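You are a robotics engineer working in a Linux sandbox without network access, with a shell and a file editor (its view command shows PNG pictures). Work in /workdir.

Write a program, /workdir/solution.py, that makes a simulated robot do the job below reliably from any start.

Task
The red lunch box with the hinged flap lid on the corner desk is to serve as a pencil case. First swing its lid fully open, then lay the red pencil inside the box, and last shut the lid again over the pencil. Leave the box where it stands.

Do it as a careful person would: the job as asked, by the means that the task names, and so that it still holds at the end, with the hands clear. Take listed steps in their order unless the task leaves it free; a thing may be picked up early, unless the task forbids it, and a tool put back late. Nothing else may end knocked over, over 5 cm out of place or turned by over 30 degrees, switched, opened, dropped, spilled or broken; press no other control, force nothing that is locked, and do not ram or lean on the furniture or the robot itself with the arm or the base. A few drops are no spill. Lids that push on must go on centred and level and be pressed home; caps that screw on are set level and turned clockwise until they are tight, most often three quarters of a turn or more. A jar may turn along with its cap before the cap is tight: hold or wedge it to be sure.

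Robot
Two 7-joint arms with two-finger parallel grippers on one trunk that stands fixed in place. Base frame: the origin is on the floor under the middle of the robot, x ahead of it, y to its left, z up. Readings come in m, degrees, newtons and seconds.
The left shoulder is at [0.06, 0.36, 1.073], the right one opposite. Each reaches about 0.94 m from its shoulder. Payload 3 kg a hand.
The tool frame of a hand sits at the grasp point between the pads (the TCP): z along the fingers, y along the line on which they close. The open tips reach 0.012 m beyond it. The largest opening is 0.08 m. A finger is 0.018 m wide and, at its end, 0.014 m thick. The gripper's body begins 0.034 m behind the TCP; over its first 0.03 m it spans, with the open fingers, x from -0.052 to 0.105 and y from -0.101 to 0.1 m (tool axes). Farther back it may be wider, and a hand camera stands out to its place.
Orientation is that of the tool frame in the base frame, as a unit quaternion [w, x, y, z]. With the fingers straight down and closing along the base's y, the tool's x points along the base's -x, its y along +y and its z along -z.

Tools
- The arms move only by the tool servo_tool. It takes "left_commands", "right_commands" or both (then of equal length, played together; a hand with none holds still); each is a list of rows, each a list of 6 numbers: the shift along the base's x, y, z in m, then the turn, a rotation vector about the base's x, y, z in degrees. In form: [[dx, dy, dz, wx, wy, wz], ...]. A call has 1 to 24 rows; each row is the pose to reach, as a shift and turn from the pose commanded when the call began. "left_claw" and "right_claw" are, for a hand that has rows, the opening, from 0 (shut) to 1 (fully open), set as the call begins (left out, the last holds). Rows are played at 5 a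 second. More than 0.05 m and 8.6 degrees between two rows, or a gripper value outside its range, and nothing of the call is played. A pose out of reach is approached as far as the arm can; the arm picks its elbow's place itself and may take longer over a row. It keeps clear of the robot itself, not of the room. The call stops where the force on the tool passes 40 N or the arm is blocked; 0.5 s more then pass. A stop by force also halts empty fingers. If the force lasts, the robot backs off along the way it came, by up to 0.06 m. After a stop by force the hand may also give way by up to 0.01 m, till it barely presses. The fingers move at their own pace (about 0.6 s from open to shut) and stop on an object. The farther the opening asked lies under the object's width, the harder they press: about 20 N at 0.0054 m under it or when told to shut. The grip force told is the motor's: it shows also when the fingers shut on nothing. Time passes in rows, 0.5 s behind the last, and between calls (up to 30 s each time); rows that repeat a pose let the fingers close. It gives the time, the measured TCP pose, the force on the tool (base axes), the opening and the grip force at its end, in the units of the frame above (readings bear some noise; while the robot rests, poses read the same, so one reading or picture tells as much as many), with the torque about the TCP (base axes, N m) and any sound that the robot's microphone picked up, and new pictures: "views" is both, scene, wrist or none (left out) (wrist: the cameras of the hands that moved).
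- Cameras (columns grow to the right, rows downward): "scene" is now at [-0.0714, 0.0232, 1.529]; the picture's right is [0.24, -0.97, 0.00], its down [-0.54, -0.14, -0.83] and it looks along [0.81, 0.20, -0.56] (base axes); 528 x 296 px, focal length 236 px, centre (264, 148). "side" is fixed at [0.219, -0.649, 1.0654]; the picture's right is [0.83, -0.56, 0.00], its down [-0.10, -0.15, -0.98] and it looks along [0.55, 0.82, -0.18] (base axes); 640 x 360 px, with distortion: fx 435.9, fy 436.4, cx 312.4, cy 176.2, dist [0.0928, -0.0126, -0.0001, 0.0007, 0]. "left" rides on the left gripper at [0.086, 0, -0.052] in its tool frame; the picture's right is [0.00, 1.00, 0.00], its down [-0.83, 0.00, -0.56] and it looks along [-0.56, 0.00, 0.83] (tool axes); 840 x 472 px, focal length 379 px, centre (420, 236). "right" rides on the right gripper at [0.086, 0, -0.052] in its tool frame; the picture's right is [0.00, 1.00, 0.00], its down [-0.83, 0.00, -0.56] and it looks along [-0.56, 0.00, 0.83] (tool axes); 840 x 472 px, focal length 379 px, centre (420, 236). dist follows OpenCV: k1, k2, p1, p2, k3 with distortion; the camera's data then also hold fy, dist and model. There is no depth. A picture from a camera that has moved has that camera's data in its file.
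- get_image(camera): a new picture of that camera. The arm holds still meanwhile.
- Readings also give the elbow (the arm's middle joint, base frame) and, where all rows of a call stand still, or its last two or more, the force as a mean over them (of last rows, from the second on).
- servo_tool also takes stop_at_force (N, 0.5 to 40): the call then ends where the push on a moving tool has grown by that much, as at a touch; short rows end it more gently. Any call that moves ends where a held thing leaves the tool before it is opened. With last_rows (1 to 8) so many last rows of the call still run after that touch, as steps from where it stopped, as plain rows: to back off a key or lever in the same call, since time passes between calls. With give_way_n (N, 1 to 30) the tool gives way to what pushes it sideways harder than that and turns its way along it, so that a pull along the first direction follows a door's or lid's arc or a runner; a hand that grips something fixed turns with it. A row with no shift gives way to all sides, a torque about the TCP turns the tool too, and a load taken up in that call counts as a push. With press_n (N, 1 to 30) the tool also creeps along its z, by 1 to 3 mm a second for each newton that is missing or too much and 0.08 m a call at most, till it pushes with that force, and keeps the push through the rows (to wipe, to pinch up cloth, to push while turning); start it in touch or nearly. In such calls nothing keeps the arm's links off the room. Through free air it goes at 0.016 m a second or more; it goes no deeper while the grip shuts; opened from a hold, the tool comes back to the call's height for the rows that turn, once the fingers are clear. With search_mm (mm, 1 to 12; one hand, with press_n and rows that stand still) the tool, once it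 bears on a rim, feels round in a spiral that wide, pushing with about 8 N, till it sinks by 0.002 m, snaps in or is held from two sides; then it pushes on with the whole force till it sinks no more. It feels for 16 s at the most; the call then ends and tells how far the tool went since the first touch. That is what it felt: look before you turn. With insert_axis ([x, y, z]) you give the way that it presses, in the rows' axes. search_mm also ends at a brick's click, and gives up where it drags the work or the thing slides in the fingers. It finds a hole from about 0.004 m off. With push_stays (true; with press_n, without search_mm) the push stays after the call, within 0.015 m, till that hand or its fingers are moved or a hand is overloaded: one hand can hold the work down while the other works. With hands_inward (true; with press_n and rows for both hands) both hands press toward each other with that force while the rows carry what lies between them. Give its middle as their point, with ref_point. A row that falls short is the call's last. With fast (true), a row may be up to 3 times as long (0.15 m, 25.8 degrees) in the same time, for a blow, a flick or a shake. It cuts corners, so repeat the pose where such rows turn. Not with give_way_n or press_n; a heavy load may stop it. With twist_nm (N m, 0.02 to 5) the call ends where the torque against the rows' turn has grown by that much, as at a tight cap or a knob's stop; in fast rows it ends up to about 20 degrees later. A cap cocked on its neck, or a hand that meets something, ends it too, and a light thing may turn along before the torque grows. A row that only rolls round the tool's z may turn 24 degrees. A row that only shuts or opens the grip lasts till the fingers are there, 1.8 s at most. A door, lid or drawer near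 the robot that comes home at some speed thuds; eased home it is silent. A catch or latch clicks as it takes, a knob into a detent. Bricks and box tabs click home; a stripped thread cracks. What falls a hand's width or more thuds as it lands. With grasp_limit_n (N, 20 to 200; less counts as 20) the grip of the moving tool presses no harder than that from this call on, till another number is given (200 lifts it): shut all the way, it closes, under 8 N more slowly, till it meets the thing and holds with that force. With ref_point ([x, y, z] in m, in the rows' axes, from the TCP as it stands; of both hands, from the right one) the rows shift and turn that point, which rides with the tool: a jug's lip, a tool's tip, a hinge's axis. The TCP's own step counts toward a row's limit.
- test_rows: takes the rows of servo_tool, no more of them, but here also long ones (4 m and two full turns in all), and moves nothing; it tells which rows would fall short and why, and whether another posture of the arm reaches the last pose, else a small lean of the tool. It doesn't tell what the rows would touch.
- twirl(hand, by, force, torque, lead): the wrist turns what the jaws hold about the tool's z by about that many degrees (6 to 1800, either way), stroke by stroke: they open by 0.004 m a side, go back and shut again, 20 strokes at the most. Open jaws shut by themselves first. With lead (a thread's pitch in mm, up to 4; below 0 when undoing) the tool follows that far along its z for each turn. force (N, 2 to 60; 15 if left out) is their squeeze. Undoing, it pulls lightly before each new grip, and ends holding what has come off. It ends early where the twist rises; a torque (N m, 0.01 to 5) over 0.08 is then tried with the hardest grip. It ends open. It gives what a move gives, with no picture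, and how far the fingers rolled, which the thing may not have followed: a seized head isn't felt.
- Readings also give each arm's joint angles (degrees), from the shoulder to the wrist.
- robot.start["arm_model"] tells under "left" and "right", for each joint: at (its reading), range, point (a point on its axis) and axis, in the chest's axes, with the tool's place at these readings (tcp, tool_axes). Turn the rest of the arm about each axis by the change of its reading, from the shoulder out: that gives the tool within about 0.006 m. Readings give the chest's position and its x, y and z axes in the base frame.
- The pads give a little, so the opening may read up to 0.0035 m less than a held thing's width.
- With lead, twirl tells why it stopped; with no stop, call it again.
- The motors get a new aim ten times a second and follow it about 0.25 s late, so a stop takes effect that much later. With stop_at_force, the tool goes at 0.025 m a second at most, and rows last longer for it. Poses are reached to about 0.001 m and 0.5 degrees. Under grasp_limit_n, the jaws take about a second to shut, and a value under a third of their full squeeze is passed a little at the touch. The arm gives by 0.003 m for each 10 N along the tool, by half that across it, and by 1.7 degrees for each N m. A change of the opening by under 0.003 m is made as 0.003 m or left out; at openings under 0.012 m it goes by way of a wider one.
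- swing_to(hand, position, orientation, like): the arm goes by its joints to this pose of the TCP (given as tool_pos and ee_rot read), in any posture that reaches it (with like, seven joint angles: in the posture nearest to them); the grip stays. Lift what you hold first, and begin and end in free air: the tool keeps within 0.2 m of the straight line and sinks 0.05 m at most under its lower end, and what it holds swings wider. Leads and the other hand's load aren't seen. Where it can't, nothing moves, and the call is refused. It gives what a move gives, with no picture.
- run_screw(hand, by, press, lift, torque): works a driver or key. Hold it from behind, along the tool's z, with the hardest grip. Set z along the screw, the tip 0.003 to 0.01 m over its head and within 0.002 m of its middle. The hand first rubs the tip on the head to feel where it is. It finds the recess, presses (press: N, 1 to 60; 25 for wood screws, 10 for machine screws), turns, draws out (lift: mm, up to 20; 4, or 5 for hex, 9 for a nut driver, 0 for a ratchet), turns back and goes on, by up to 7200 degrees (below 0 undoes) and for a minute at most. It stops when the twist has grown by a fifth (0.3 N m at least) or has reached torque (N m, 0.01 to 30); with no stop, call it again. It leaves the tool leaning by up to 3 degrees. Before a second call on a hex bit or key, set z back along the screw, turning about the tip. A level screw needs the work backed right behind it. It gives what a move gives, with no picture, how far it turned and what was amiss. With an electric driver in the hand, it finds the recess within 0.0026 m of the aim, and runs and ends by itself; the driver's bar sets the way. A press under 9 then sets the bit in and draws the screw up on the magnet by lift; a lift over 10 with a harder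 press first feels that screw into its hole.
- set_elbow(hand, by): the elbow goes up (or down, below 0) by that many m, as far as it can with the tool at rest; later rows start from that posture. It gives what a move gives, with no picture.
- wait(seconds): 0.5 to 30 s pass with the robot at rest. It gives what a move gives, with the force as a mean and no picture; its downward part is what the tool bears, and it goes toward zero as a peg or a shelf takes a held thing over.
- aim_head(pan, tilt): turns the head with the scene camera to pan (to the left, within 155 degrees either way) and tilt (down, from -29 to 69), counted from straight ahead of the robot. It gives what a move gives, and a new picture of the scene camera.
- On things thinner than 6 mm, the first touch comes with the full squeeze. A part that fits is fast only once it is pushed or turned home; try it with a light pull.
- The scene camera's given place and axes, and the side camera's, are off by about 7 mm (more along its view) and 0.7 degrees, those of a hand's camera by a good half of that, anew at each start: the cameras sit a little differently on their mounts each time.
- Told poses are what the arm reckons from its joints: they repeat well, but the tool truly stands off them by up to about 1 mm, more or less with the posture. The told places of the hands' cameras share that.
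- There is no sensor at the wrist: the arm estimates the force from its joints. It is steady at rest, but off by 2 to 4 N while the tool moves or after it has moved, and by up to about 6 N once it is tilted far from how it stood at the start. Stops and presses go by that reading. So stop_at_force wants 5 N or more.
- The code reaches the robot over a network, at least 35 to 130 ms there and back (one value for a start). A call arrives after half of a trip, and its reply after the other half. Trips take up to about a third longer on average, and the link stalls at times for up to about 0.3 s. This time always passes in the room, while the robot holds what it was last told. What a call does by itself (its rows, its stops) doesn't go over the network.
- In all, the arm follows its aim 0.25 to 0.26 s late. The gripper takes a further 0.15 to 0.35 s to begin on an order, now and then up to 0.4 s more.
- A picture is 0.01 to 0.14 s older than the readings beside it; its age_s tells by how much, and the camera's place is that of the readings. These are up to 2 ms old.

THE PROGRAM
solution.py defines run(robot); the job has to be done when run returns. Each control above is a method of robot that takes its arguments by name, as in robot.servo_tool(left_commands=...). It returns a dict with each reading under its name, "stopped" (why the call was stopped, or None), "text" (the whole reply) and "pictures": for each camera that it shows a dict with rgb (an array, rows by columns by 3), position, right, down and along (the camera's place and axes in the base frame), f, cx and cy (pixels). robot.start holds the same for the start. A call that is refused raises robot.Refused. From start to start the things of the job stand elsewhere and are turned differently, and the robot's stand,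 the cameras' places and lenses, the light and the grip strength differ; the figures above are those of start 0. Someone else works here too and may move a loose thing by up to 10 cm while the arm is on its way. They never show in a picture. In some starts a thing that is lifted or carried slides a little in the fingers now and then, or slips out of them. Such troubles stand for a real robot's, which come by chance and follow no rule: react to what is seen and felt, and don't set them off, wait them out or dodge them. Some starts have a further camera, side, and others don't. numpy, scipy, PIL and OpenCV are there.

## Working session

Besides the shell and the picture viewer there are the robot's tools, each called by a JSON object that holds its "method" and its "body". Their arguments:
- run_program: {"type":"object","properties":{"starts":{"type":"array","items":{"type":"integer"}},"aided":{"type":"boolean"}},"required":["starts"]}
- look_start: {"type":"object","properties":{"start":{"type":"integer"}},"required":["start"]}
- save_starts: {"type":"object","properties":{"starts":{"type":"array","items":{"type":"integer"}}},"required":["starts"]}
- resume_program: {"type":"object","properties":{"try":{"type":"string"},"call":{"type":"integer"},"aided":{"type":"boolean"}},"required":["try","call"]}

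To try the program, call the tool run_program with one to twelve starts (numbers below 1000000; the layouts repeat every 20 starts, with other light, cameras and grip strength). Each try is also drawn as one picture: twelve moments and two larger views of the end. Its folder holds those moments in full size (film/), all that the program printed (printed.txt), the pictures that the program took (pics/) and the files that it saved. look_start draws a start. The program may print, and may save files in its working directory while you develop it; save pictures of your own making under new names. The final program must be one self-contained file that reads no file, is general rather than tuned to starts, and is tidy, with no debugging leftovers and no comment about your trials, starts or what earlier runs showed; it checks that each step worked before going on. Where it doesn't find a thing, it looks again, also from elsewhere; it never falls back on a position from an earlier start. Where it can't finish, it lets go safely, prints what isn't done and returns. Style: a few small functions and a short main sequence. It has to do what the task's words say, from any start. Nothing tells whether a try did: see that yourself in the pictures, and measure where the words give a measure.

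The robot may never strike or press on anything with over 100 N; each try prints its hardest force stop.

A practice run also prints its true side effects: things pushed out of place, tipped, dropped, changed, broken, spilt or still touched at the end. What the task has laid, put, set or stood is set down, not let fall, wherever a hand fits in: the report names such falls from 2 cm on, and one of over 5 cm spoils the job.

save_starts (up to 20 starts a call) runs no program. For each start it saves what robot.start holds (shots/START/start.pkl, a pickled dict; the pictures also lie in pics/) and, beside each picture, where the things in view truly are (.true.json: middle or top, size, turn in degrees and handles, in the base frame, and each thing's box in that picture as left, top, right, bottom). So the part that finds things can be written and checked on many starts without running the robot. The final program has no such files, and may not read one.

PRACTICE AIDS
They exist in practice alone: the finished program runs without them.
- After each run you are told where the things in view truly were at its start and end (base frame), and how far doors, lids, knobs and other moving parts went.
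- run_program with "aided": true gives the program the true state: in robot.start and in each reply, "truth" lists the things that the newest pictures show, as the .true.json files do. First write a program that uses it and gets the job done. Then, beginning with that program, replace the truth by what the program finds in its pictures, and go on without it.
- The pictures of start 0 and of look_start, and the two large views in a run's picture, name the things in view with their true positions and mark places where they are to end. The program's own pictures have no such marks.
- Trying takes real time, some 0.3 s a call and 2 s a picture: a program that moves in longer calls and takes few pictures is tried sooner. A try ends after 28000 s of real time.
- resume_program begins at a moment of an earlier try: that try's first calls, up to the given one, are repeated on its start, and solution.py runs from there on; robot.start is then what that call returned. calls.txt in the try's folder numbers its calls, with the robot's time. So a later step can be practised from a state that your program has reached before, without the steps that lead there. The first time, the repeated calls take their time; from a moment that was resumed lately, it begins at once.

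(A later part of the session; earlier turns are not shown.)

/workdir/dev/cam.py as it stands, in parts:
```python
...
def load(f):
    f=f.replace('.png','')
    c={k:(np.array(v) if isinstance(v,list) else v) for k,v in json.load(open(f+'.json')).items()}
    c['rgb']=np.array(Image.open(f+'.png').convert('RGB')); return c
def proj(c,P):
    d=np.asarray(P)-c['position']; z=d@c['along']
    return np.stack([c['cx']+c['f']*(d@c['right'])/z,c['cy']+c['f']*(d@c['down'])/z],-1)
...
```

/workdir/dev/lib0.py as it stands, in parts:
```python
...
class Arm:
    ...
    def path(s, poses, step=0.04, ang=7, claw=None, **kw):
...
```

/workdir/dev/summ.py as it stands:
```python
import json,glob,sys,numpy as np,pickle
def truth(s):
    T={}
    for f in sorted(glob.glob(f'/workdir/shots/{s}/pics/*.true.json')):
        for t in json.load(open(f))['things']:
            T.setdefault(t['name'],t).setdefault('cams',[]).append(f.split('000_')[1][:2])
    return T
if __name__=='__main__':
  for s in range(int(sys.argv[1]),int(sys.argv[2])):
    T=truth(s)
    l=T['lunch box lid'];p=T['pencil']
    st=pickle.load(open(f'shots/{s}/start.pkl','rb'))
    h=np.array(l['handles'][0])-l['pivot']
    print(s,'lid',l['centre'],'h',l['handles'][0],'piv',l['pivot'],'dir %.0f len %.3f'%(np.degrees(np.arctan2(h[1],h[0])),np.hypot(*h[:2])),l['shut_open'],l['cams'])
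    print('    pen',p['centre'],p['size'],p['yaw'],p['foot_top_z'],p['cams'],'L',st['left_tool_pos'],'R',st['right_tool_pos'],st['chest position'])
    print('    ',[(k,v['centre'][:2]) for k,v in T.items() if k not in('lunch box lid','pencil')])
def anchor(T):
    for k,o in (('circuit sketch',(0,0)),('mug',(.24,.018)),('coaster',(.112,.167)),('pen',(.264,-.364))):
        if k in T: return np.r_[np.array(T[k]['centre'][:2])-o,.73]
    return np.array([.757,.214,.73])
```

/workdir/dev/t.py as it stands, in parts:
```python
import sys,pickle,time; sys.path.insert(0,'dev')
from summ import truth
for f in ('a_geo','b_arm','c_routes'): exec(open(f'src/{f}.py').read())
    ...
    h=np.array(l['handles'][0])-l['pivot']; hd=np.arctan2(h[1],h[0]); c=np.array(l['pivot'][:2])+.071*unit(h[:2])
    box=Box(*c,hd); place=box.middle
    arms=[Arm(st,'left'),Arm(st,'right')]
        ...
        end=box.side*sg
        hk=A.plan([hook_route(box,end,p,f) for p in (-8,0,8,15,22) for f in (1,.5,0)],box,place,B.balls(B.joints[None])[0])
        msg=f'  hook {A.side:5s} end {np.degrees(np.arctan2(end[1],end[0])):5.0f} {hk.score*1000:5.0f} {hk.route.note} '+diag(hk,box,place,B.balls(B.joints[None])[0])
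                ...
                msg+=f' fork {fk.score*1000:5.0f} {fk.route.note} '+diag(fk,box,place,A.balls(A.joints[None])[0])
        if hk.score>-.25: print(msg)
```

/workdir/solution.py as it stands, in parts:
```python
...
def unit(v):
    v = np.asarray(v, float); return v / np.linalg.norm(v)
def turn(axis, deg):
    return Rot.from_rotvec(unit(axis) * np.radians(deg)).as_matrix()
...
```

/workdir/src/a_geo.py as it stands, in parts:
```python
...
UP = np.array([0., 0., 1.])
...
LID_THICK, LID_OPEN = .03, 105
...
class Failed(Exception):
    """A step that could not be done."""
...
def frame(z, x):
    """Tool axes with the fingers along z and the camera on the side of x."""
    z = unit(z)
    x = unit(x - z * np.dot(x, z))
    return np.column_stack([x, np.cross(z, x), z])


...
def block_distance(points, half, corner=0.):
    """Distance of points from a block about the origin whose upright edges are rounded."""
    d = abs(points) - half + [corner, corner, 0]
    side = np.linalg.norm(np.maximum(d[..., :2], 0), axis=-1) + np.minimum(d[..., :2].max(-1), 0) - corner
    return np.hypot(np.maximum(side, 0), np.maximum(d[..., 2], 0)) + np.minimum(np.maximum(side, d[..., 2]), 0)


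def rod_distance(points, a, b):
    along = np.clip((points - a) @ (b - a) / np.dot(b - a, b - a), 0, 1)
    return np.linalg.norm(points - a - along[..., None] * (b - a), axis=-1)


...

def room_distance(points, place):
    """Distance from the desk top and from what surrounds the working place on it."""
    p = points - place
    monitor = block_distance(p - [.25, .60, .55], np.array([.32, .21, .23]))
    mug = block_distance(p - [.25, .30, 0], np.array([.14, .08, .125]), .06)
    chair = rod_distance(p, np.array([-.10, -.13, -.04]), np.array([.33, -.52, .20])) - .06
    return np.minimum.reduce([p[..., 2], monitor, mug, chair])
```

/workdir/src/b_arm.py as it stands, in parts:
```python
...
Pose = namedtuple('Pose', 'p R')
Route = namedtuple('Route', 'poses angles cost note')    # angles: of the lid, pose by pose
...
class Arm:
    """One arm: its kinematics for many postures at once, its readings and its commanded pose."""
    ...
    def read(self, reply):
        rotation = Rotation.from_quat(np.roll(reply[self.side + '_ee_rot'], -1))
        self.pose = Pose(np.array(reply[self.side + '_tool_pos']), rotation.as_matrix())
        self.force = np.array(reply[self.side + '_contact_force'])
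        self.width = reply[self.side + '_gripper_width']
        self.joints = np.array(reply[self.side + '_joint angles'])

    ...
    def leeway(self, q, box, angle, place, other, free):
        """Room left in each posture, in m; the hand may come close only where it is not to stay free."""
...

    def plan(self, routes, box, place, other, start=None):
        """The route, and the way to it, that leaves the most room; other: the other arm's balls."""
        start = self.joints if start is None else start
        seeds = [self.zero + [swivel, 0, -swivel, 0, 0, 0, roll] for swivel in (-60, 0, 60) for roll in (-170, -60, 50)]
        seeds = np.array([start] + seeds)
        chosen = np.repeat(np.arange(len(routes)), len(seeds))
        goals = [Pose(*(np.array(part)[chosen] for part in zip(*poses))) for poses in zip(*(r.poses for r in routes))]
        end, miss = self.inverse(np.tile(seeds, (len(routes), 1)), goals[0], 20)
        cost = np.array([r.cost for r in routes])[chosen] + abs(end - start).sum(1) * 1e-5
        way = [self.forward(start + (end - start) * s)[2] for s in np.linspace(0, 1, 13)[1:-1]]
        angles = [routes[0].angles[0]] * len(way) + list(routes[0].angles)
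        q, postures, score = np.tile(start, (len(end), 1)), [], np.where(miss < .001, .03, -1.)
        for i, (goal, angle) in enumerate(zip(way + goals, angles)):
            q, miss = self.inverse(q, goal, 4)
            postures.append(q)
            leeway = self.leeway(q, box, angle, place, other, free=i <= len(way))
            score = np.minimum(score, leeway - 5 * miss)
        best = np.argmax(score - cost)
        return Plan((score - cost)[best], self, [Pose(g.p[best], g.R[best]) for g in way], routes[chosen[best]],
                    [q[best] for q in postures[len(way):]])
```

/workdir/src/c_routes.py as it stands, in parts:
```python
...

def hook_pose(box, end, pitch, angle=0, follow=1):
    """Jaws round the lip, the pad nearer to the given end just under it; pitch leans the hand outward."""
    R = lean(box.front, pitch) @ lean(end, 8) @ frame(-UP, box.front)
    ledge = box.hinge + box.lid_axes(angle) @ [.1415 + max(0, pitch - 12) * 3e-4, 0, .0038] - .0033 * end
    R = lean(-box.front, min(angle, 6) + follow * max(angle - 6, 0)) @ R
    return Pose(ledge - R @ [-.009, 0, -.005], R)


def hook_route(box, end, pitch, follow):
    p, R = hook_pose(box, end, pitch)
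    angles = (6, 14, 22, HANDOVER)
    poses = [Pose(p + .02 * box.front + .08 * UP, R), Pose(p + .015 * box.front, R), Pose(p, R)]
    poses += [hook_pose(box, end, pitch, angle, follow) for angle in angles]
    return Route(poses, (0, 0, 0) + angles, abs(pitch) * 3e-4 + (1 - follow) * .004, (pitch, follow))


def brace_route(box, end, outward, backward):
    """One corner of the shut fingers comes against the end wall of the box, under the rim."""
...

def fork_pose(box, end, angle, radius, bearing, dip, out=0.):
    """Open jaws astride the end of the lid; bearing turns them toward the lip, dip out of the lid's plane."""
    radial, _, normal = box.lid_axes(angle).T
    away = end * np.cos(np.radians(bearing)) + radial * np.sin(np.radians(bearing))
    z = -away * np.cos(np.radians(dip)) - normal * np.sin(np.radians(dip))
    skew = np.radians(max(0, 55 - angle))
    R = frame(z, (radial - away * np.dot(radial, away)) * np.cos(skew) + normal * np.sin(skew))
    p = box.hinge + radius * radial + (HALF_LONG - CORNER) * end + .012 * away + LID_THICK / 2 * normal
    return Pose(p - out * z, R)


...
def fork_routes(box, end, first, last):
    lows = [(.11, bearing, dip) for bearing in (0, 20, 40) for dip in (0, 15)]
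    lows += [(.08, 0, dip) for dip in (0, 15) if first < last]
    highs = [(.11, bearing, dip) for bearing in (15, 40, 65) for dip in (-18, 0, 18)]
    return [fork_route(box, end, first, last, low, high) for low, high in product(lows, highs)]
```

View /workdir/dev/m.jpg

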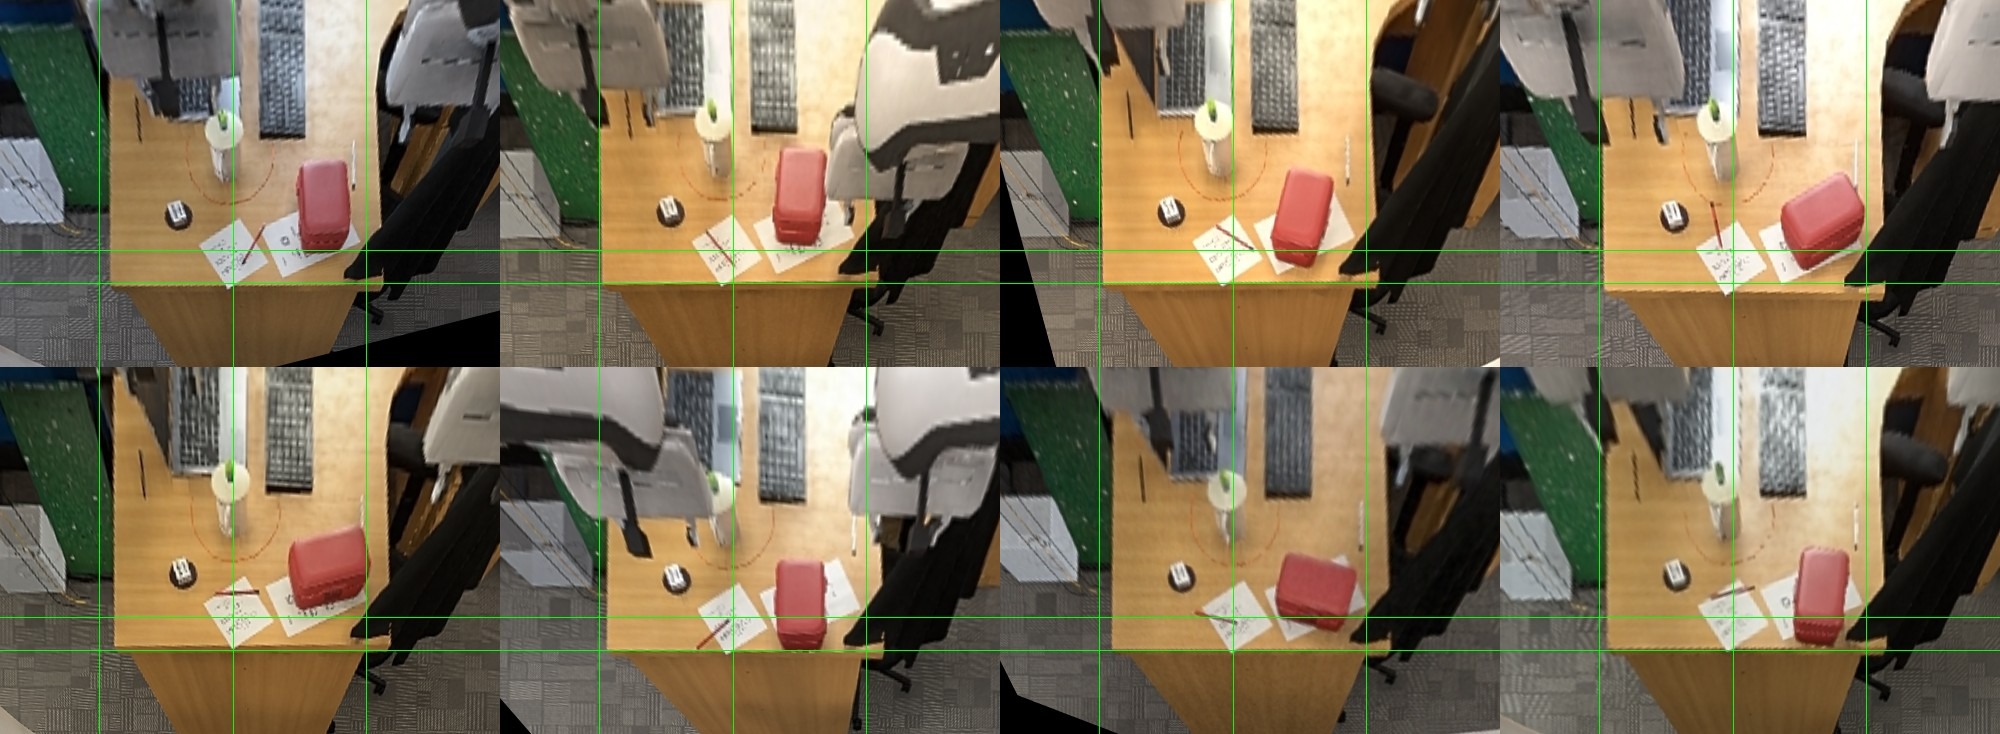

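```bash
cd /workdir; cat > src/d_see.py <<'E'


# ---------------------------------------------------------------- seeing

def camera_axes(view):
    return np.column_stack([view['right'], view['down'], view['along']])


def project(view, points):
    local = (points - view['position']) @ camera_axes(view)
    return local[..., :2] / np.maximum(local[..., 2:], 1e-3) * view['f'] + [view['cx'], view['cy']]


def sample(image, pixels):
    pixels = pixels.astype(np.float32)
    return cv2.remap(image, pixels[..., 0], pixels[..., 1], cv2.INTER_LINEAR)


def top_view(view, middle, half, height, cell):
    """The picture laid onto a level square, and the place of each of its cells."""
    steps = np.arange(-half, half, cell)
    x, y = np.meshgrid(middle[0] + steps, middle[1] + steps, indexing='ij')
    places = np.dstack([x, y, np.full_like(x, height)])
    return sample(view['rgb'], project(view, places)), places


def tinted(rgb, low, high, saturation):
    """Mask of the pixels whose hue lies between low and high degrees, red being 0."""
    hue, strength, value = cv2.split(cv2.cvtColor(rgb.astype(np.float32) / 255, cv2.COLOR_RGB2HSV))
    hue = (hue + 180) % 360 - 180
    return ((low < hue) & (hue < high) & (strength > saturation) & (value > .15)).astype(np.uint8)


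def patches(mask, opening=1):
    mask = cv2.morphologyEx(mask, cv2.MORPH_OPEN, np.ones((opening, opening), np.uint8))
    count, labels = cv2.connectedComponents(mask)
    return [labels == i for i in range(1, count)]


def find_desk_corner(view, middle):
    """The near left corner of the wooden top on which the box stands."""
    rgb, places = top_view(view, middle, .9, DESK, .005)
    around = np.linalg.norm(places - middle, axis=2) < .25
    top = max(patches(tinted(rgb, 22, 46, .3), 5), key=lambda patch: (patch & around).sum(), default=None)
    if top is None:
        return None
    points = places[top & (places[..., 0] < middle[0])]
    left = np.percentile(points[:, 1], 99.5)
    return np.array([points[points[:, 1] > left - .015, 0].min(), left, DESK])
E
cat > dev/t2.py <<'E'
import sys,pickle,cv2; sys.path.insert(0,'dev')
from summ import *; from cam import *
for f in ('a_geo','d_see'): exec(open(f'src/{f}.py').read())
np.set_printoptions(suppress=True,precision=0,linewidth=200)
for s in range(20):
    T=truth(s); st=pickle.load(open(f'shots/{s}/start.pkl','rb')); S=anchor(T)
    print(s,(find_desk_corner(st['pictures']['scene'],np.r_[T['lunch box lid']['centre'][:2],.73])-S)*1000,end='; ')
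S=anchor(truth(19)); ims=[]
for f in ('runs/035_start19/pics/026_right','runs/035_start19/pics/005_left','shots/19/pics/000_right','shots/19/pics/000_side'):
    c=load(f); im=c['rgb'].copy(); im=(255*(im/255.)**.6).astype(np.uint8)
    for A,B,r in (((-.05,-.39,-.03),(.39,-.79,.2),.05),((.037,.152,.325),(.037,.152,.7),.005),((.037,.152,.325),(.7,.3,.325),.005)):
      for t in np.linspace(0,1,12):
        P=S+np.array(A)*(1-t)+np.array(B)*t; z=(P-c['position'])@c['along']
        if z>.05: cv2.circle(im,tuple(proj(c,P).astype(int).tolist()),int(r*c['f']/z),(0,255,0))
    ims.append(cv2.resize(im,(700,393)))
Image.fromarray(np.vstack([np.hstack(ims[:2]),np.hstack(ims[2:])])).save('dev/m.jpg',quality=90)
E
rm dev/m.jpg; python3 dev/t2.py
```

```text
0 [-124.  365.    0.]; 1 [-117.  395.    0.]; 2 [-119.  390.    0.]; 3 [-139.  382.    0.]; 4 [-111.  353.    0.]; 5 [-119.  369.    0.]; 6 [-112.  360.    0.]; 7 [-112.  371.    0.]; 8 [-128.  375.    0.]; 9 [-95. 384.   0.]; 10 [-102.  379.    0.]; 11 [-110.  373.    0.]; 12 [-104.  390.    0.]; 13 [-116.  369.    0.]; 14 [-101.  367.    0.]; 15 [-98. 395.   0.]; 16 [-101.  370.    0.]; 17 [-105.  394.    0.]; 18 [-123.  395.    0.]; 19 [-122.  401.    0.]; 
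```

View /workdir/dev/m.jpg

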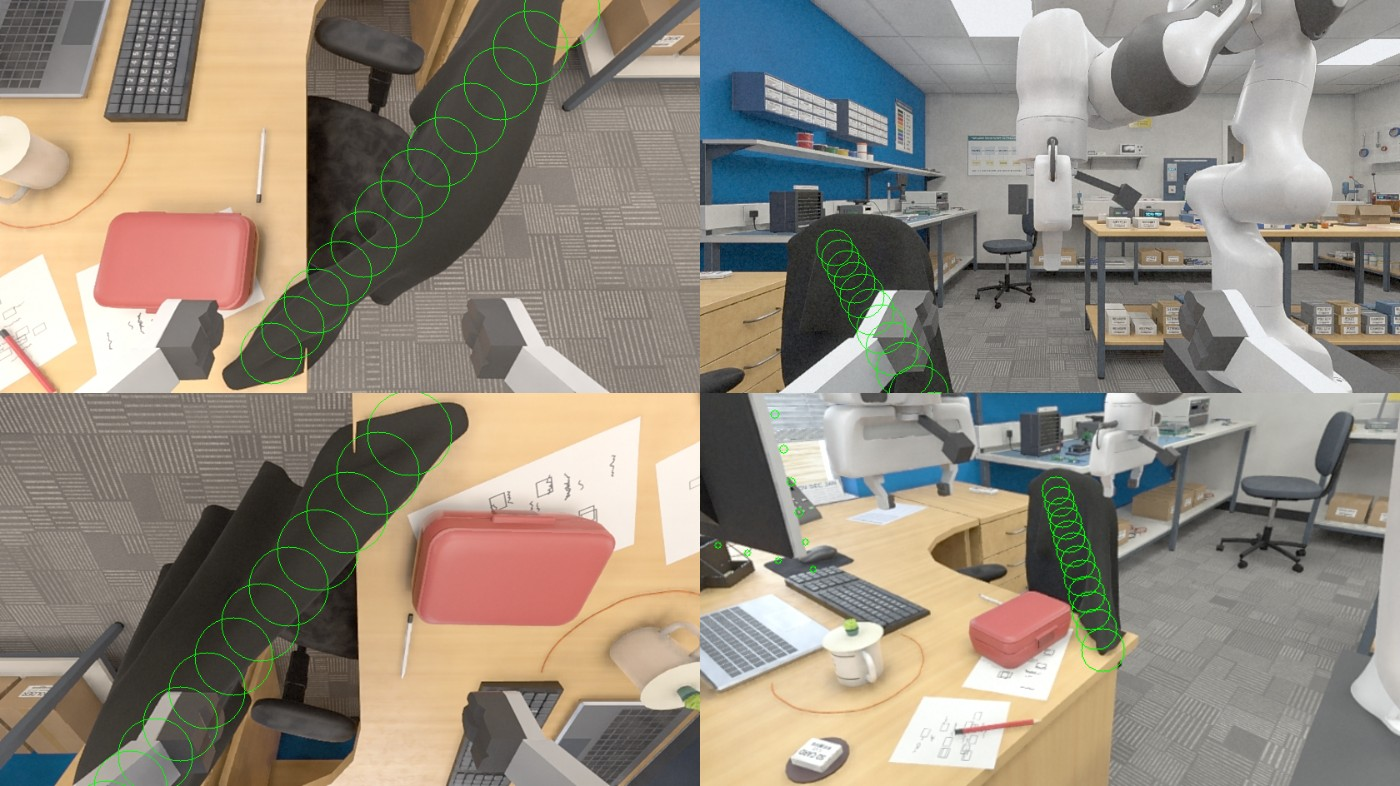

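```bash
cd /workdir; python3 - <<'E'
import re
s=open('src/a_geo.py').read()
s=s[:s.index('def room_distance')]+'''def room_distance(points, corner):
    """Distance from the desk top and the furniture around it, which is placed from the desk's near left corner."""
    p = points - corner
    monitor = block_distance(p - [.49, -.12, .53], np.array([.355, .12, .22]))
    mug = rod_distance(p, np.array([.35, -.36, 0]), np.array([.35, -.36, .06])) - .075
    fleece = rod_distance(p, np.array([.06, -.77, -.03]), np.array([.5, -1.17, .2])) - .04
    chair = rod_distance(p, np.array([.28, -1.04, .15]), np.array([.56, -1.2, .22])) - .09
    return np.minimum.reduce([p[..., 2], monitor, mug, fleece, chair])
'''
open('src/a_geo.py','w').write(s)
s=open('src/c_routes.py').read()
s=s.replace("def hook_pose(box, end, pitch, angle=0, follow=1):","def hook_pose(box, end, pitch, flip, follow, angle=0):")
s=s.replace("frame(-UP, box.front)\n    ledge","frame(-UP, flip * box.front)\n    ledge").replace("R @ [-.009, 0, -.005]","R @ [-.009 * flip, 0, -.005]")
s=s.replace("def hook_route(box, end, pitch, follow):\n    p, R = hook_pose(box, end, pitch)","def hook_route(box, end, pitch, flip, follow):\n    p, R = hook_pose(box, end, pitch, flip, follow)")
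s=s.replace("hook_pose(box, end, pitch, angle, follow)","hook_pose(box, end, pitch, flip, follow, angle)").replace("abs(pitch) * 3e-4 + (1 - follow) * .004, (pitch, follow))","abs(pitch) * 6e-4 + (1 - follow) * .004, (pitch, flip, follow))")
s=s.replace("bearing, dip, out=0.):","bearing, dip, lag, out=0.):").replace("+ LID_THICK / 2 * normal","+ (LID_THICK / 2 - lag) * normal")
s=s.replace("(.11, bearing, dip) for bearing in (0, 20","(.11, bearing, dip, 0) for bearing in (0, 20").replace("(.08, 0, dip)","(.08, 0, dip, 0)").replace("[(.11, bearing, dip) for bearing in (15, 40, 65) for dip in (-18, 0, 18)]","[(.11, bearing, dip, .008) for bearing in (15, 40, 65) for dip in (-18, 0, 18)]\n    highs += [(.07, 5, dip, .008) for dip in (-18, 0)]")
open('src/c_routes.py','w').write(s)
s=open('dev/t.py').read()
s=s.replace("import truth","import truth,anchor").replace("place=box.middle","place=anchor(truth(s))+[-.112,.379,0]").replace("hook_route(box,end,p,f) for p in (-8,0,8,15,22)","hook_route(box,end,p,k,f) for k in (1,-1) for p in (-8,0,8,15,22)").replace("hk.score>-.25","hk.score>-.03 and br.score>-.1")
open('dev/t.py','w').write(s)
E
(python3 dev/t.py 0 1 2 3 4 5 6 7 8 9 > /tmp/a.txt &  python3 dev/t.py 10 11 12 13 14 15 16 17 18 19 > /tmp/b.txt; wait); cat /tmp/a.txt /tmp/b.txt | sed -E 's/\[[-0-9. ]*\]//g'
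```

```text
start 0 dir -87
  hook right end  -177    10 (0, 1, 1) near12@2(18,) room34@1(21,) brace     4 (32, 26) apart9@0(19, 9) desk20@1(10,) fork    13 ((0.11, 0, 15, 0), (0.11, 15, 0, 0.008)) near20@-1(30,) joint40@-11(3,)
start 1 dir -96
  hook right end   174     5 (22, -1, 0.5) reach23@6(0,) near24@2(10,) brace    24 (32, 18) desk27@1(10,) room27@1(10,) fork    23 ((0.11, 20, 15, 0), (0.11, 40, 0, 0.008)) near31@0(29,) joint43@-11(3,)
start 2 dir -106
  hook right end   164    10 (0, 1, 1) near12@2(18,) joint40@-11(3,) brace    20 (26, 18) near24@2(16,) apart31@0(19, 9) fork    23 ((0.11, 20, 15, 0), (0.11, 40, 0, 0.008)) near29@-1(30,) joint39@-11(3,)
start 3 dir 31
start 4 dir -167
  hook right end   103    10 (0, 1, 1) near12@2(18,) reach29@6(0,) brace    19 (26, 10) apart28@2(19, 24) near28@2(16,) fork   -56 ((0.11, 20, 15, 0), (0.11, 15, -18, 0.008)) miss-49@11(0,) reach4@10(0,)
start 5 dir 90
  hook left  end   180    10 (0, 1, 1) near12@2(10,) joint37@-11(3,) brace    18 (32, 18) apart22@0(11, 8) desk22@1(18,) fork    23 ((0.11, 20, 15, 0), (0.11, 15, 0, 0.008)) near31@0(29,) joint37@-11(3,)
  hook right end   180     9 (0, -1, 1) near12@2(18,) joint46@-11(3,) brace   -65 (32, 18) apart-61@-3(21, 9) desk22@1(18,)
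start 6 dir 165
  hook left  end  -105    10 (0, 1, 1) near12@2(10,) reach17@6(0,) brace     2 (26, 18) room7@2(18,) joint18@1(6,) fork    28 ((0.11, 20, 0, 0), (0.11, 40, 0, 0.008)) joint33@-11(3,) near33@0(29,)
  hook right end    75    10 (0, 1, 1) near12@2(18,) joint36@-11(3,) brace   -24 (36, 10) room-16@0(7,) apart16@2(19, 24) fork    24 ((0.11, 40, 0, 0), (0.11, 40, -18, 0.008)) near32@6(14,) room35@-1(8,)
start 7 dir 84
  hook left  end   174     9 (0, 1, 1) near12@2(10,) reach31@6(0,) brace    18 (32, 18) desk22@1(18,) room22@1(18,) fork    26 ((0.11, 40, 0, 0), (0.11, 40, 0, 0.008)) near33@0(29,) joint39@-11(3,)
  hook right end   174    10 (0, -1, 1) near12@2(18,) joint44@-11(3,) brace   -50 (36, 18) apart-44@-3(21, 9) desk14@1(18,)
start 8 dir 147
  hook left  end  -123     4 (22, 1, 0) near24@2(10,) reach42@6(0,) brace     4 (26, 10) room12@1(21,) near28@2(12,) fork    27 ((0.11, 20, 0, 0), (0.11, 40, 0, 0.008)) near33@0(29,) joint36@-11(3,)
start 9 dir 136
  hook left  end  -134    10 (0, 1, 1) near12@2(10,) reach24@6(0,) brace    14 (26, 10) room22@2(21,) apart25@2(9, 8) fork    24 ((0.11, 0, 15, 0), (0.11, 15, 0, 0.008)) near31@0(29,) joint33@-11(3,)
  hook right end  -134    10 (0, 1, 1) near12@2(10,) joint40@-11(3,) brace   -83 (36, 18) apart-76@2(6, 6) room-2@2(21,)
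start 10 dir 45
  hook right end   135    10 (0, -1, 1) near12@2(18,) reach16@1(0,) brace    -1 (36, 26) apart8@-2(21, 9) joint9@2(6,) fork    23 ((0.11, 20, 0, 0), (0.11, 40, -18, 0.008)) near32@6(14,) joint40@-11(3,)
start 11 dir -84
  hook right end  -174    10 (0, 1, 1) near12@2(18,) joint38@-11(3,) brace     8 (32, 26) apart14@0(19, 9) desk20@1(10,) fork    25 ((0.11, 0, 0, 0), (0.11, 15, 0, 0.008)) apart31@-3(26, 19) near33@0(29,)
start 12 dir -115
  hook left  end   155   -20 (-8, -1, 1) room-11@-8(18,) apart-10@-1(8, 18) brace   -78 (36, 10) apart-71@1(8, 6) desk18@1(10,)
  hook right end   155    11 (0, 1, 1) near12@2(18,) joint32@-11(3,) brace    20 (26, 10) apart28@2(19, 24) near28@2(16,) fork    10 ((0.08, 0, 15, 0), (0.11, 40, 0, 0.008)) room19@-7(18,) near20@-1(30,)
start 13 dir -100
  hook right end   170    10 (0, 1, 1) near12@2(18,) joint40@-11(3,) brace    15 (32, 26) desk20@1(10,) room20@1(10,) fork    23 ((0.11, 0, 15, 0), (0.11, 40, 0, 0.008)) near31@-1(30,) joint37@2(4,)
start 14 dir 60
  hook left  end   150     9 (0, -1, 1) near12@2(18,) joint22@6(6,) brace    -4 (36, 26) near4@-2(28,) apart9@0(11, 8) fork    25 ((0.11, 0, 0, 0), (0.11, 15, 0, 0.008)) apart31@-3(27, 10) near33@0(29,)
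  hook right end   150     9 (0, -1, 1) reach12@1(0,) near12@2(18,) brace   -21 (26, 18) apart-15@0(11, 9) near24@2(12,) fork    21 ((0.11, 40, 0, 0), (0.11, 40, -18, 0.008)) joint28@12(4,) near32@6(14,)
start 15 dir 19
  hook right end   109    10 (0, -1, 1) near12@2(18,) joint47@-11(3,) brace    13 (32, 18) apart15@2(23, 9) desk22@1(18,) fork    24 ((0.11, 0, 15, 0), (0.11, 15, 0, 0.008)) near31@0(29,) joint38@-11(3,)
start 16 dir 115
  hook left  end  -155    10 (0, 1, 1) near12@2(10,) joint39@-11(3,) brace    23 (32, 18) desk27@1(18,) room27@1(18,) fork    23 ((0.11, 20, 15, 0), (0.11, 65, 0, 0.008)) near31@-1(28,) joint33@2(4,)
start 17 dir 91
  hook left  end  -179    -5 (22, 1, 0) reach15@3(0,) near24@2(10,) brace    21 (26, 10) near28@2(12,) desk35@1(18,) fork    25 ((0.11, 0, 0, 0), (0.07, 5, 0, 0.008)) near33@0(29,) desk39@0(11,)
start 18 dir 63
  hook right end   153    10 (0, -1, 1) near12@2(18,) joint45@-11(3,) brace   -17 (36, 18) apart-10@-1(11, 9) desk20@1(18,) fork    20 ((0.11, 0, 15, 0), (0.07, 5, 0, 0.008)) joint27@2(4,) near31@0(29,)
start 19 dir 178
  hook left  end   -92     8 (22, 1, 1) near24@2(10,) joint40@-11(3,) brace   -48 (26, 10) room-40@1(18,) joint11@0(6,)
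  hook right end    88    10 (0, 1, 1) near12@2(18,) joint37@-11(3,) brace     8 (32, 10) room15@0(9,) desk23@1(10,) fork    23 ((0.11, 40, 0, 0), (0.11, 15, -18, 0.008)) near32@6(14,) room34@12(6,)
```

```bash
cd /workdir; cat > src/e_move.py <<'E'


# ---------------------------------------------------------------- moving

def twist(a, b):
    return Rotation.from_matrix(b.R @ a.R.T).as_rotvec(degrees=True)


def between(a, b, share):
    return Pose(a.p + (b.p - a.p) * share, Rotation.from_rotvec(twist(a, b) * share, degrees=True).as_matrix() @ a.R)


def shifted(pose, shift):
    return Pose(pose.p + shift, pose.R)


class Rig:
    """The robot with its two arms, and the place of the desk."""

    def __init__(self, robot):
        self.robot = robot
        self.arms = Arm(robot.start, 'left'), Arm(robot.start, 'right')
        self.corner = None
        self.reply = robot.start

    def other(self, arm):
        return self.arms[arm is self.arms[0]]

    def read(self, reply):
        self.reply = reply
        for arm in self.arms:
            arm.read(reply)
        return reply

    def look(self, camera):
        return self.read(self.robot.get_image(camera=camera))['pictures'][camera]

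    def move(self, paths, step=.03, claw=None, **options):
        """Leads each arm through its poses; False where a force or the arm's reach ended the move."""
        rows = {arm: [arm.aim] for arm in paths}
        for goals in zip(*paths.values()):
            legs = [(rows[arm][-1], goal) for arm, goal in zip(paths, goals)]
            span = max(max(np.linalg.norm(b.p - a.p), np.linalg.norm(twist(a, b)) * .004) for a, b in legs)
            count = int(span / step) + 1
            for arm, (a, b) in zip(paths, legs):
                rows[arm] += [between(a, b, (i + 1) / count) for i in range(count)]
        for first in range(1, len(rows[arm]), 24):
            for arm in paths:
                part = rows[arm][first:first + 24]
                options[arm.side + '_commands'] = [[*(pose.p - arm.aim.p), *twist(arm.aim, pose)] for pose in part]
                if claw is not None:
                    options[arm.side + '_claw'] = min(claw / .08, 1)
                arm.aim = part[-1]
            reply = self.read(self.robot.servo_tool(**options))
            if reply['stopped'] or 'out of reach' in reply['text']:
                log('   !!', reply['stopped'], [l for l in reply['text'].split('\n') if 'reach' in l])  #DEV
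                for arm in self.arms if reply['stopped'] else paths:
                    arm.aim = arm.pose
                return False
        return True

    def lead(self, arm, poses, **options):
        if not self.move({arm: poses}, **options):
            raise Failed(f'the {arm.side} hand was stopped on its way')

    def grip(self, arm, width, **options):
        self.move({arm: [arm.aim] * 4}, claw=width, **options)

    def plan(self, arm, routes, box, other_joints=None, start=None):
        other = self.other(arm)
        balls = other.balls((other.joints if other_joints is None else other_joints)[None])[0]
        return arm.plan(routes, box, self.corner, balls, start)

    def set_out(self, plan, **options):
        """Goes through free air to the first pose of a plan."""
        self.lead(plan.arm, plan.way + plan.route.poses[:1], **options)
E
cat > src/f_job.py <<'E'


# ---------------------------------------------------------------- the job

def park(rig, arm, box, angle):
    side = np.sign(arm.points[0, 1])
    routes = [Route([Pose(np.array([x, side * y, 1.02]), frame(-UP, turn(UP, yaw) @ [-1, 0, 0]))], [angle], 0, None)
              for x, y in ((.36, .36), (.33, .22)) for yaw in (0, 90)]
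    plan = rig.plan(arm, routes, box)
    log('park', arm.side, round(plan.score, 3))  #DEV
    rig.set_out(plan)


def plan_opening(rig, box):
    """Which hand lifts the lip, and at which end the other one holds the box and takes the lid over."""
    choices = []
    for arm, end in product(rig.arms, (box.side, -box.side)):
        helper = rig.other(arm)
        for flip in (1, -1):
            hook = rig.plan(arm, [hook_route(box, end, pitch, flip, follow)
                                  for pitch in (-8, 0, 8, 15, 22) for follow in (1, .5, 0)], box)
            if hook.score > -.03:
                brace = rig.plan(helper, [brace_route(box, end, outward, backward)
                                          for outward in (26, 32, 36) for backward in (10, 18, 26)], box, hook.postures[2])
                choices.append((min(hook.score, brace.score) + .002 * flip, end, hook, brace))
    return max(choices, key=lambda choice: choice[0])


def free_catch(rig, box, end, hook, brace, squeeze):
    lifter, holder = hook.arm, brace.arm
    rig.lead(lifter, hook.route.poses[1:2], step=.02)
    rig.lead(lifter, hook.route.poses[2:3], step=.004)
    rig.grip(lifter, .05, grasp_limit_n=200)
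    rig.set_out(brace, claw=0)
    rig.lead(holder, brace.route.poses[1:2], step=.02)
    rig.lead(holder, brace.route.poses[2:3], step=.005)
    rest = holder.force.copy()
    inward = .35 * box.front - end
    def strain(push, sink, angle):
        goals = {lifter: [shifted(hook_pose(box, end, *hook.route.note, angle), -.4 * push * inward)],
                 holder: [shifted(brace.route.poses[2], .6 * push * inward - .004 * end - sink * UP)]}
        any(rig.move(goals, step=.002) for _ in range(3))
        B = np.array([box.front, end, UP])  #DEV
        log(f'  {push:.3f} {sink:.3f} {angle}', 'H', np.round(B @ (holder.force - rest), 1), 'L', np.round(B @ lifter.force, 1), lifter.width, state(rig))  #DEV
    push = 0
    while (holder.force - rest) @ end < squeeze and lifter.width > .052 and push < .05:
        push += .005
        strain(push, 0, 0)
    for angle in range(7):
        strain(push, .005 + .001 * min(angle, 3), angle)
    strain(0, 0, 6)
    rig.lead(holder, brace.route.poses[1::-1])


def swing(rig, arm, poses):
    rig.lead(arm, poses, step=.015)


def open_lid(rig, box):
    score, end, hook, brace = plan_opening(rig, box)
    lifter, holder = hook.arm, brace.arm
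    log('plan', lifter.side, np.round(end, 2), round(hook.score, 3), hook.route.note, round(brace.score, 3), brace.route.note)  #DEV
    rig.set_out(hook, claw=.08)
    free_catch(rig, box, end, hook, brace, 20)
    swing(rig, lifter, hook.route.poses[4:])
    log('up', lifter.width, state(rig))  #DEV
    box = true_box(rig)
    fork = rig.plan(holder, fork_routes(box, end, HANDOVER, LID_OPEN), box, handover=True)
    log('fork', round(fork.score, 3), fork.route.note)  #DEV
    rig.set_out(fork, claw=.08)
    swing(rig, holder, fork.route.poses[1:3])
    log('in', state(rig)); rig.look(holder.side)  #DEV
    rig.grip(lifter, .08)
    log('let go', state(rig))  #DEV
    away = shifted(lifter.aim, .025 * box.front)
    rig.lead(lifter, [away], step=.01)
    rig.lead(lifter, [shifted(away, .02 * box.front + .05 * UP)])
    park(rig, lifter, box, HANDOVER)
    log('parked', state(rig))  #DEV
    for pose in fork.route.poses[3:]:
        swing(rig, holder, [pose])
        log('   ', state(rig), holder.force)  #DEV
    rig.look(holder.side)
    park(rig, holder, box, LID_OPEN)


def shut_lid(rig, box):
    fork = max((rig.plan(arm, [route for end in (box.side, -box.side) for route in fork_routes(box, end, LID_OPEN, 15)], box)
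                for arm in rig.arms), key=lambda plan: plan.score)
    log('shut', fork.arm.side, round(fork.score, 3), fork.route.note)  #DEV
    rig.set_out(fork, claw=.08)
    for pose in fork.route.poses[1:]:
        swing(rig, fork.arm, [pose])
        log('   ', state(rig), fork.arm.force)  #DEV
    rig.look(fork.arm.side)
    park(rig, fork.arm, box, 0)


def run(robot):
    rig = Rig(robot)
    box = true_box(rig)
    rig.corner = find_desk_corner(robot.start['pictures']['scene'], box.middle)
    try:
        for arm in rig.arms:
            park(rig, arm, box, 0)
        open_lid(rig, box)
        shut_lid(rig, true_box(rig))
    except Failed as failure:
        log('FAILED', failure)
    log('end', state(rig))
E
cat > src/z_dev.py <<'E'


def log(*a):
    print(*a, file=open('log.txt', 'a'))
    if a[0] in ('FAILED', 'end'): print(*a)
def thing(rig, name):
    return next((t for t in rig.reply.get('truth', []) if t['name'] == name), None)
def state(rig):
    l, b = thing(rig, 'lunch box lid'), thing(rig, 'lunch box')
    snd = [x[:60] for x in rig.reply.get('text', '').split('\n') if 'click' in x or 'thud' in x]
    return (l and (l['now'], l['pivot']), b and (b['yaw'], b['tilt']), *snd)
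def true_box(rig):
    l = thing(rig, 'lunch box lid'); ax = np.array(l['axis']); n = unit(np.cross(UP, ax) * [1, 1, 0])
    b = thing(rig, 'lunch box')
    if l['now'] < 60: n = unit((np.array(l['handles'][0]) - l['pivot']) * [1, 1, 0])
    return Box(*(np.array(l['pivot']) + HINGE_BACK * n)[:2], np.arctan2(n[1], n[0]))
np.set_printoptions(suppress=True, linewidth=200)
E
python3 - <<'E'
s=open('/workdir/src/b_arm.py').read()
s=s.replace("def plan(self, routes, box, place, other, start=None):","def plan(self, routes, box, place, other, start=None, handover=False):")
s=s.replace("leeway = self.leeway(q, box, angle, place, other, free=i <= len(way))","leeway = self.leeway(q, box, angle, place, other + 9 * (handover and i > len(way) + 2), free=i <= len(way))")
open('/workdir/src/b_arm.py','w').write(s)
s=open('/workdir/src/e_move.py').read()
s=s.replace("other_joints=None, start=None):","other_joints=None, start=None, handover=False):").replace("self.corner, balls, start)","self.corner, balls, start, handover)")
open('/workdir/src/e_move.py','w').write(s)
E
cat > dev/build.sh <<'E'
#!/bin/bash
cd /workdir; cat src/[a-z]_*.py > solution.py; python3 -m py_compile solution.py
E
cat > dev/logs.sh <<'E'
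#!/bin/bash
cd /workdir; for d in $(ls -d runs/* | tail -${1:-1}); do echo "== $d"; grep -E -- "${2:-.}" $d/log.txt | cut -c1-${3:-190}; done
E
bash dev/build.sh
```

```text
(no output)
```

{"method": "run_program", "body": {"starts": [2], "aided": true}}

```text
start 2: the program crashed; ended at 55 s after 27 calls; force stops 0; side effects: lunch box lid is still touched; picture: runs/036_start2/film.png
truly, at the start (base frame, m): lunch box lid middle [0.753, -0.111, 0.797], turned to -0.0 degrees (shut 0.0, open 105.0); pencil middle [0.744, 0.097, 0.734], turned 57.0 degrees; circuit sketch middle [0.707, 0.114, 0.73], its own corners [[0.599, 0.132, 0.73], [0.681, 0.008, 0.73], [0.814, 0.096, 0.73], [0.733, 0.22, 0.73]], 100% lying open; memory card box middle [0.819, 0.281, 0.741], turned 20.0 degrees; coaster middle [0.819, 0.281, 0.732], turned 0.0 degrees; mug cover middle [0.965, 0.129, 0.834], turned 0.0 degrees
truly, at the end (base frame, m): lunch box lid middle [0.762, -0.089, 0.833], turned to 26.5 degrees (shut 0.0, open 105.0); pencil middle [0.744, 0.097, 0.734], turned 57.0 degrees; lunch box top [0.752, -0.101, 0.739], turned -21.0 degrees; lunch box middle [0.752, -0.102, 0.757], turned -21.0 degrees; timing sketch middle [0.759, -0.116, 0.73], its own corners [[0.737, -0.269, 0.73], [0.888, -0.2, 0.73], [0.78, 0.036, 0.73], [0.63, -0.032, 0.731]], 100% lying open; circuit sketch middle [0.707, 0.114, 0.73], its own corners [[0.599, 0.132, 0.73], [0.681, 0.008, 0.73], [0.814, 0.096, 0.73], [0.733, 0.22, 0.73]], 100% lying open; pen middle [0.971, -0.25, 0.734], turned 0.0 degrees; fleece wrap middle [0.87, -0.511, 0.79], its own corners [[1.167, -0.591, 0.765], [0.685, -0.237, 0.658], [0.789, -0.497, 0.42], [1.068, -0.633, 0.594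]], 17% lying open; test wire middle [0.934, 0.134, 0.731]; mug cover middle [0.965, 0.129, 0.834], turned 0.0 degrees; mug middle [0.947, 0.132, 0.773], turned 170.0 degrees; memory card box middle [0.819, 0.281, 0.741], turned 20.0 degrees; coaster middle [0.819, 0.281, 0.732], turned 0.0 degrees
truly, parts that move: lunch box lid turns from 0 (shut) to 105 (open) degrees: -0 at the start, -0 to 26.7 on the way, 26.5 at the end; office chair seat turns from 0 (shut) to 360 (open) degrees: -0 at the start, -0 to -0 on the way, -0 at the end
Traceback (most recent call last):
  File "solution.py", line 478, in run
    open_lid(rig, box)
    ~~~~~~~~^^^^^^^^^^
  File "solution.py", line 444, in open_lid
    log('in', state(rig)); rig.look(holder.side)  #DEV
                           ~~~~~~~~^^^^^^^^^^^^^
  File "solution.py", line 332, in look
    return self.read(self.robot.get_image(camera=camera))['pictures'][camera]
           ~~~~~~~~~^^^^^^^^^^^^^^^^^^^^^^^^^^^^^^^^^^^^^
  File "solution.py", line 328, in read
    arm.read(reply)
    ~~~~~~~~^^^^^^^
  File "solution.py", line 117, in read
    rotation = Rotation.from_quat(np.roll(reply[self.side + '_ee_rot'], -1))
                                          ~~~~~^^^^^^^^^^^^^^^^^^^^^^^
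KeyError: 'left_ee_rot'
```

```bash
cd /workdir; bash dev/logs.sh
```

```text
== runs/036_start2
park left 0.017
park right 0.017
plan right [-0.96  0.27 -0.  ] 0.01 (0, 1, 1) 0.02 (26, 18)
  0.005 0.000 0 H [0.2 5.5 0.8] L [ 1.8 -6.2  0.5] 0.0591 ((0.0, [0.777, -0.04, 0.776]), (-18.0, 1))
  0.010 0.000 0 H [-2.6  9.6  2.1] L [  3.2 -11.2   0.4] 0.0589 ((0.0, [0.777, -0.041, 0.775]), (-18.0, 1))
  0.015 0.000 0 H [-3.8 14.2  3.5] L [  5.7 -15.8   0.3] 0.0589 ((0.0, [0.778, -0.042, 0.775]), (-18.0, 1))
  0.020 0.000 0 H [-5.1 17.3  5. ] L [  7.1 -20.4   0.4] 0.0589 ((0.0, [0.779, -0.043, 0.775]), (-18.0, 1))
  0.025 0.000 0 H [-7.4 25.   5.2] L [  9.5 -25.8   0.2] 0.0589 ((0.0, [0.779, -0.045, 0.775]), (-19.0, 1))
  0.025 0.005 0 H [-7.6 26.1 12.7] L [ 10.  -26.5   0.4] 0.0589 ((0.1, [0.779, -0.045, 0.775]), (-19.0, 0))
  0.025 0.006 1 H [-7.3 26.  14.2] L [  9.  -26.9  -1.8] 0.0589 ((0.1, [0.779, -0.045, 0.776]), (-19.0, 1))
  0.025 0.007 2 H [-8.2 27.7 15.4] L [ 10.1 -27.7 -10. ] 0.0589 ((0.1, [0.779, -0.046, 0.776]), (-19.0, 2))
  0.025 0.008 3 H [-6.2 27.5 16.2] L [ 10.  -28.7  -9.6] 0.0589 ((1.6, [0.78, -0.047, 0.776]), (-19.0, 1))
  0.025 0.008 4 H [-6.6 28.4 17.9] L [ 10.  -28.9 -10.3] 0.0589 ((2.1, [0.78, -0.046, 0.776]), (-19.0, 2))
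  0.025 0.008 5 H [-7.  28.7 18.7] L [ 11.  -27.8  -9.3] 0.0589 ((2.3, [0.781, -0.046, 0.776]), (-19.0, 2))
  0.025 0.008 6 H [-7.  29.1 18.6] L [  9.2 -29.3 -10.2] 0.0589 ((2.5, [0.781, -0.046, 0.777]), (-19.0, 3))
  0.000 0.000 6 H [ 3.  -0.7  2.4] L [-0.1 -1.7 -2.8] 0.0588 ((4.3, [0.778, -0.039, 0.775]), (-18.0, 2))
up 0.0554 ((26.7, [0.779, -0.036, 0.78]), (-21.0, 3))
fork 0.015 ((0.11, 0, 15, 0), (0.07, 5, 0, 0.008))
in ((26.5, [0.779, -0.036, 0.78]), (-21.0, 3))
```

```bash
cd /workdir; python3 - <<'E'
s=open('/workdir/src/e_move.py').read()
s=s.replace("        return self.read(self.robot.get_image(camera=camera))['pictures'][camera]","        return self.robot.get_image(camera=camera)['pictures'][camera]")
open('/workdir/src/e_move.py','w').write(s)
s=open('/workdir/src/f_job.py').read()
s=s.replace("""    for angle in range(7):
        strain(push, .005 + .001 * min(angle, 3), angle)
    strain(0, 0, 6)
""","""    level = lifter.force[2]
    for angle in range(12):
        strain(push, .005 + .001 * min(angle, 3), angle)
        if angle >= 5 and level - lifter.force[2] < 4:
            break
    strain(0, 0, angle)
""")
open('/workdir/src/f_job.py','w').write(s)
E
bash dev/build.sh
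```

```text
(no output)
```

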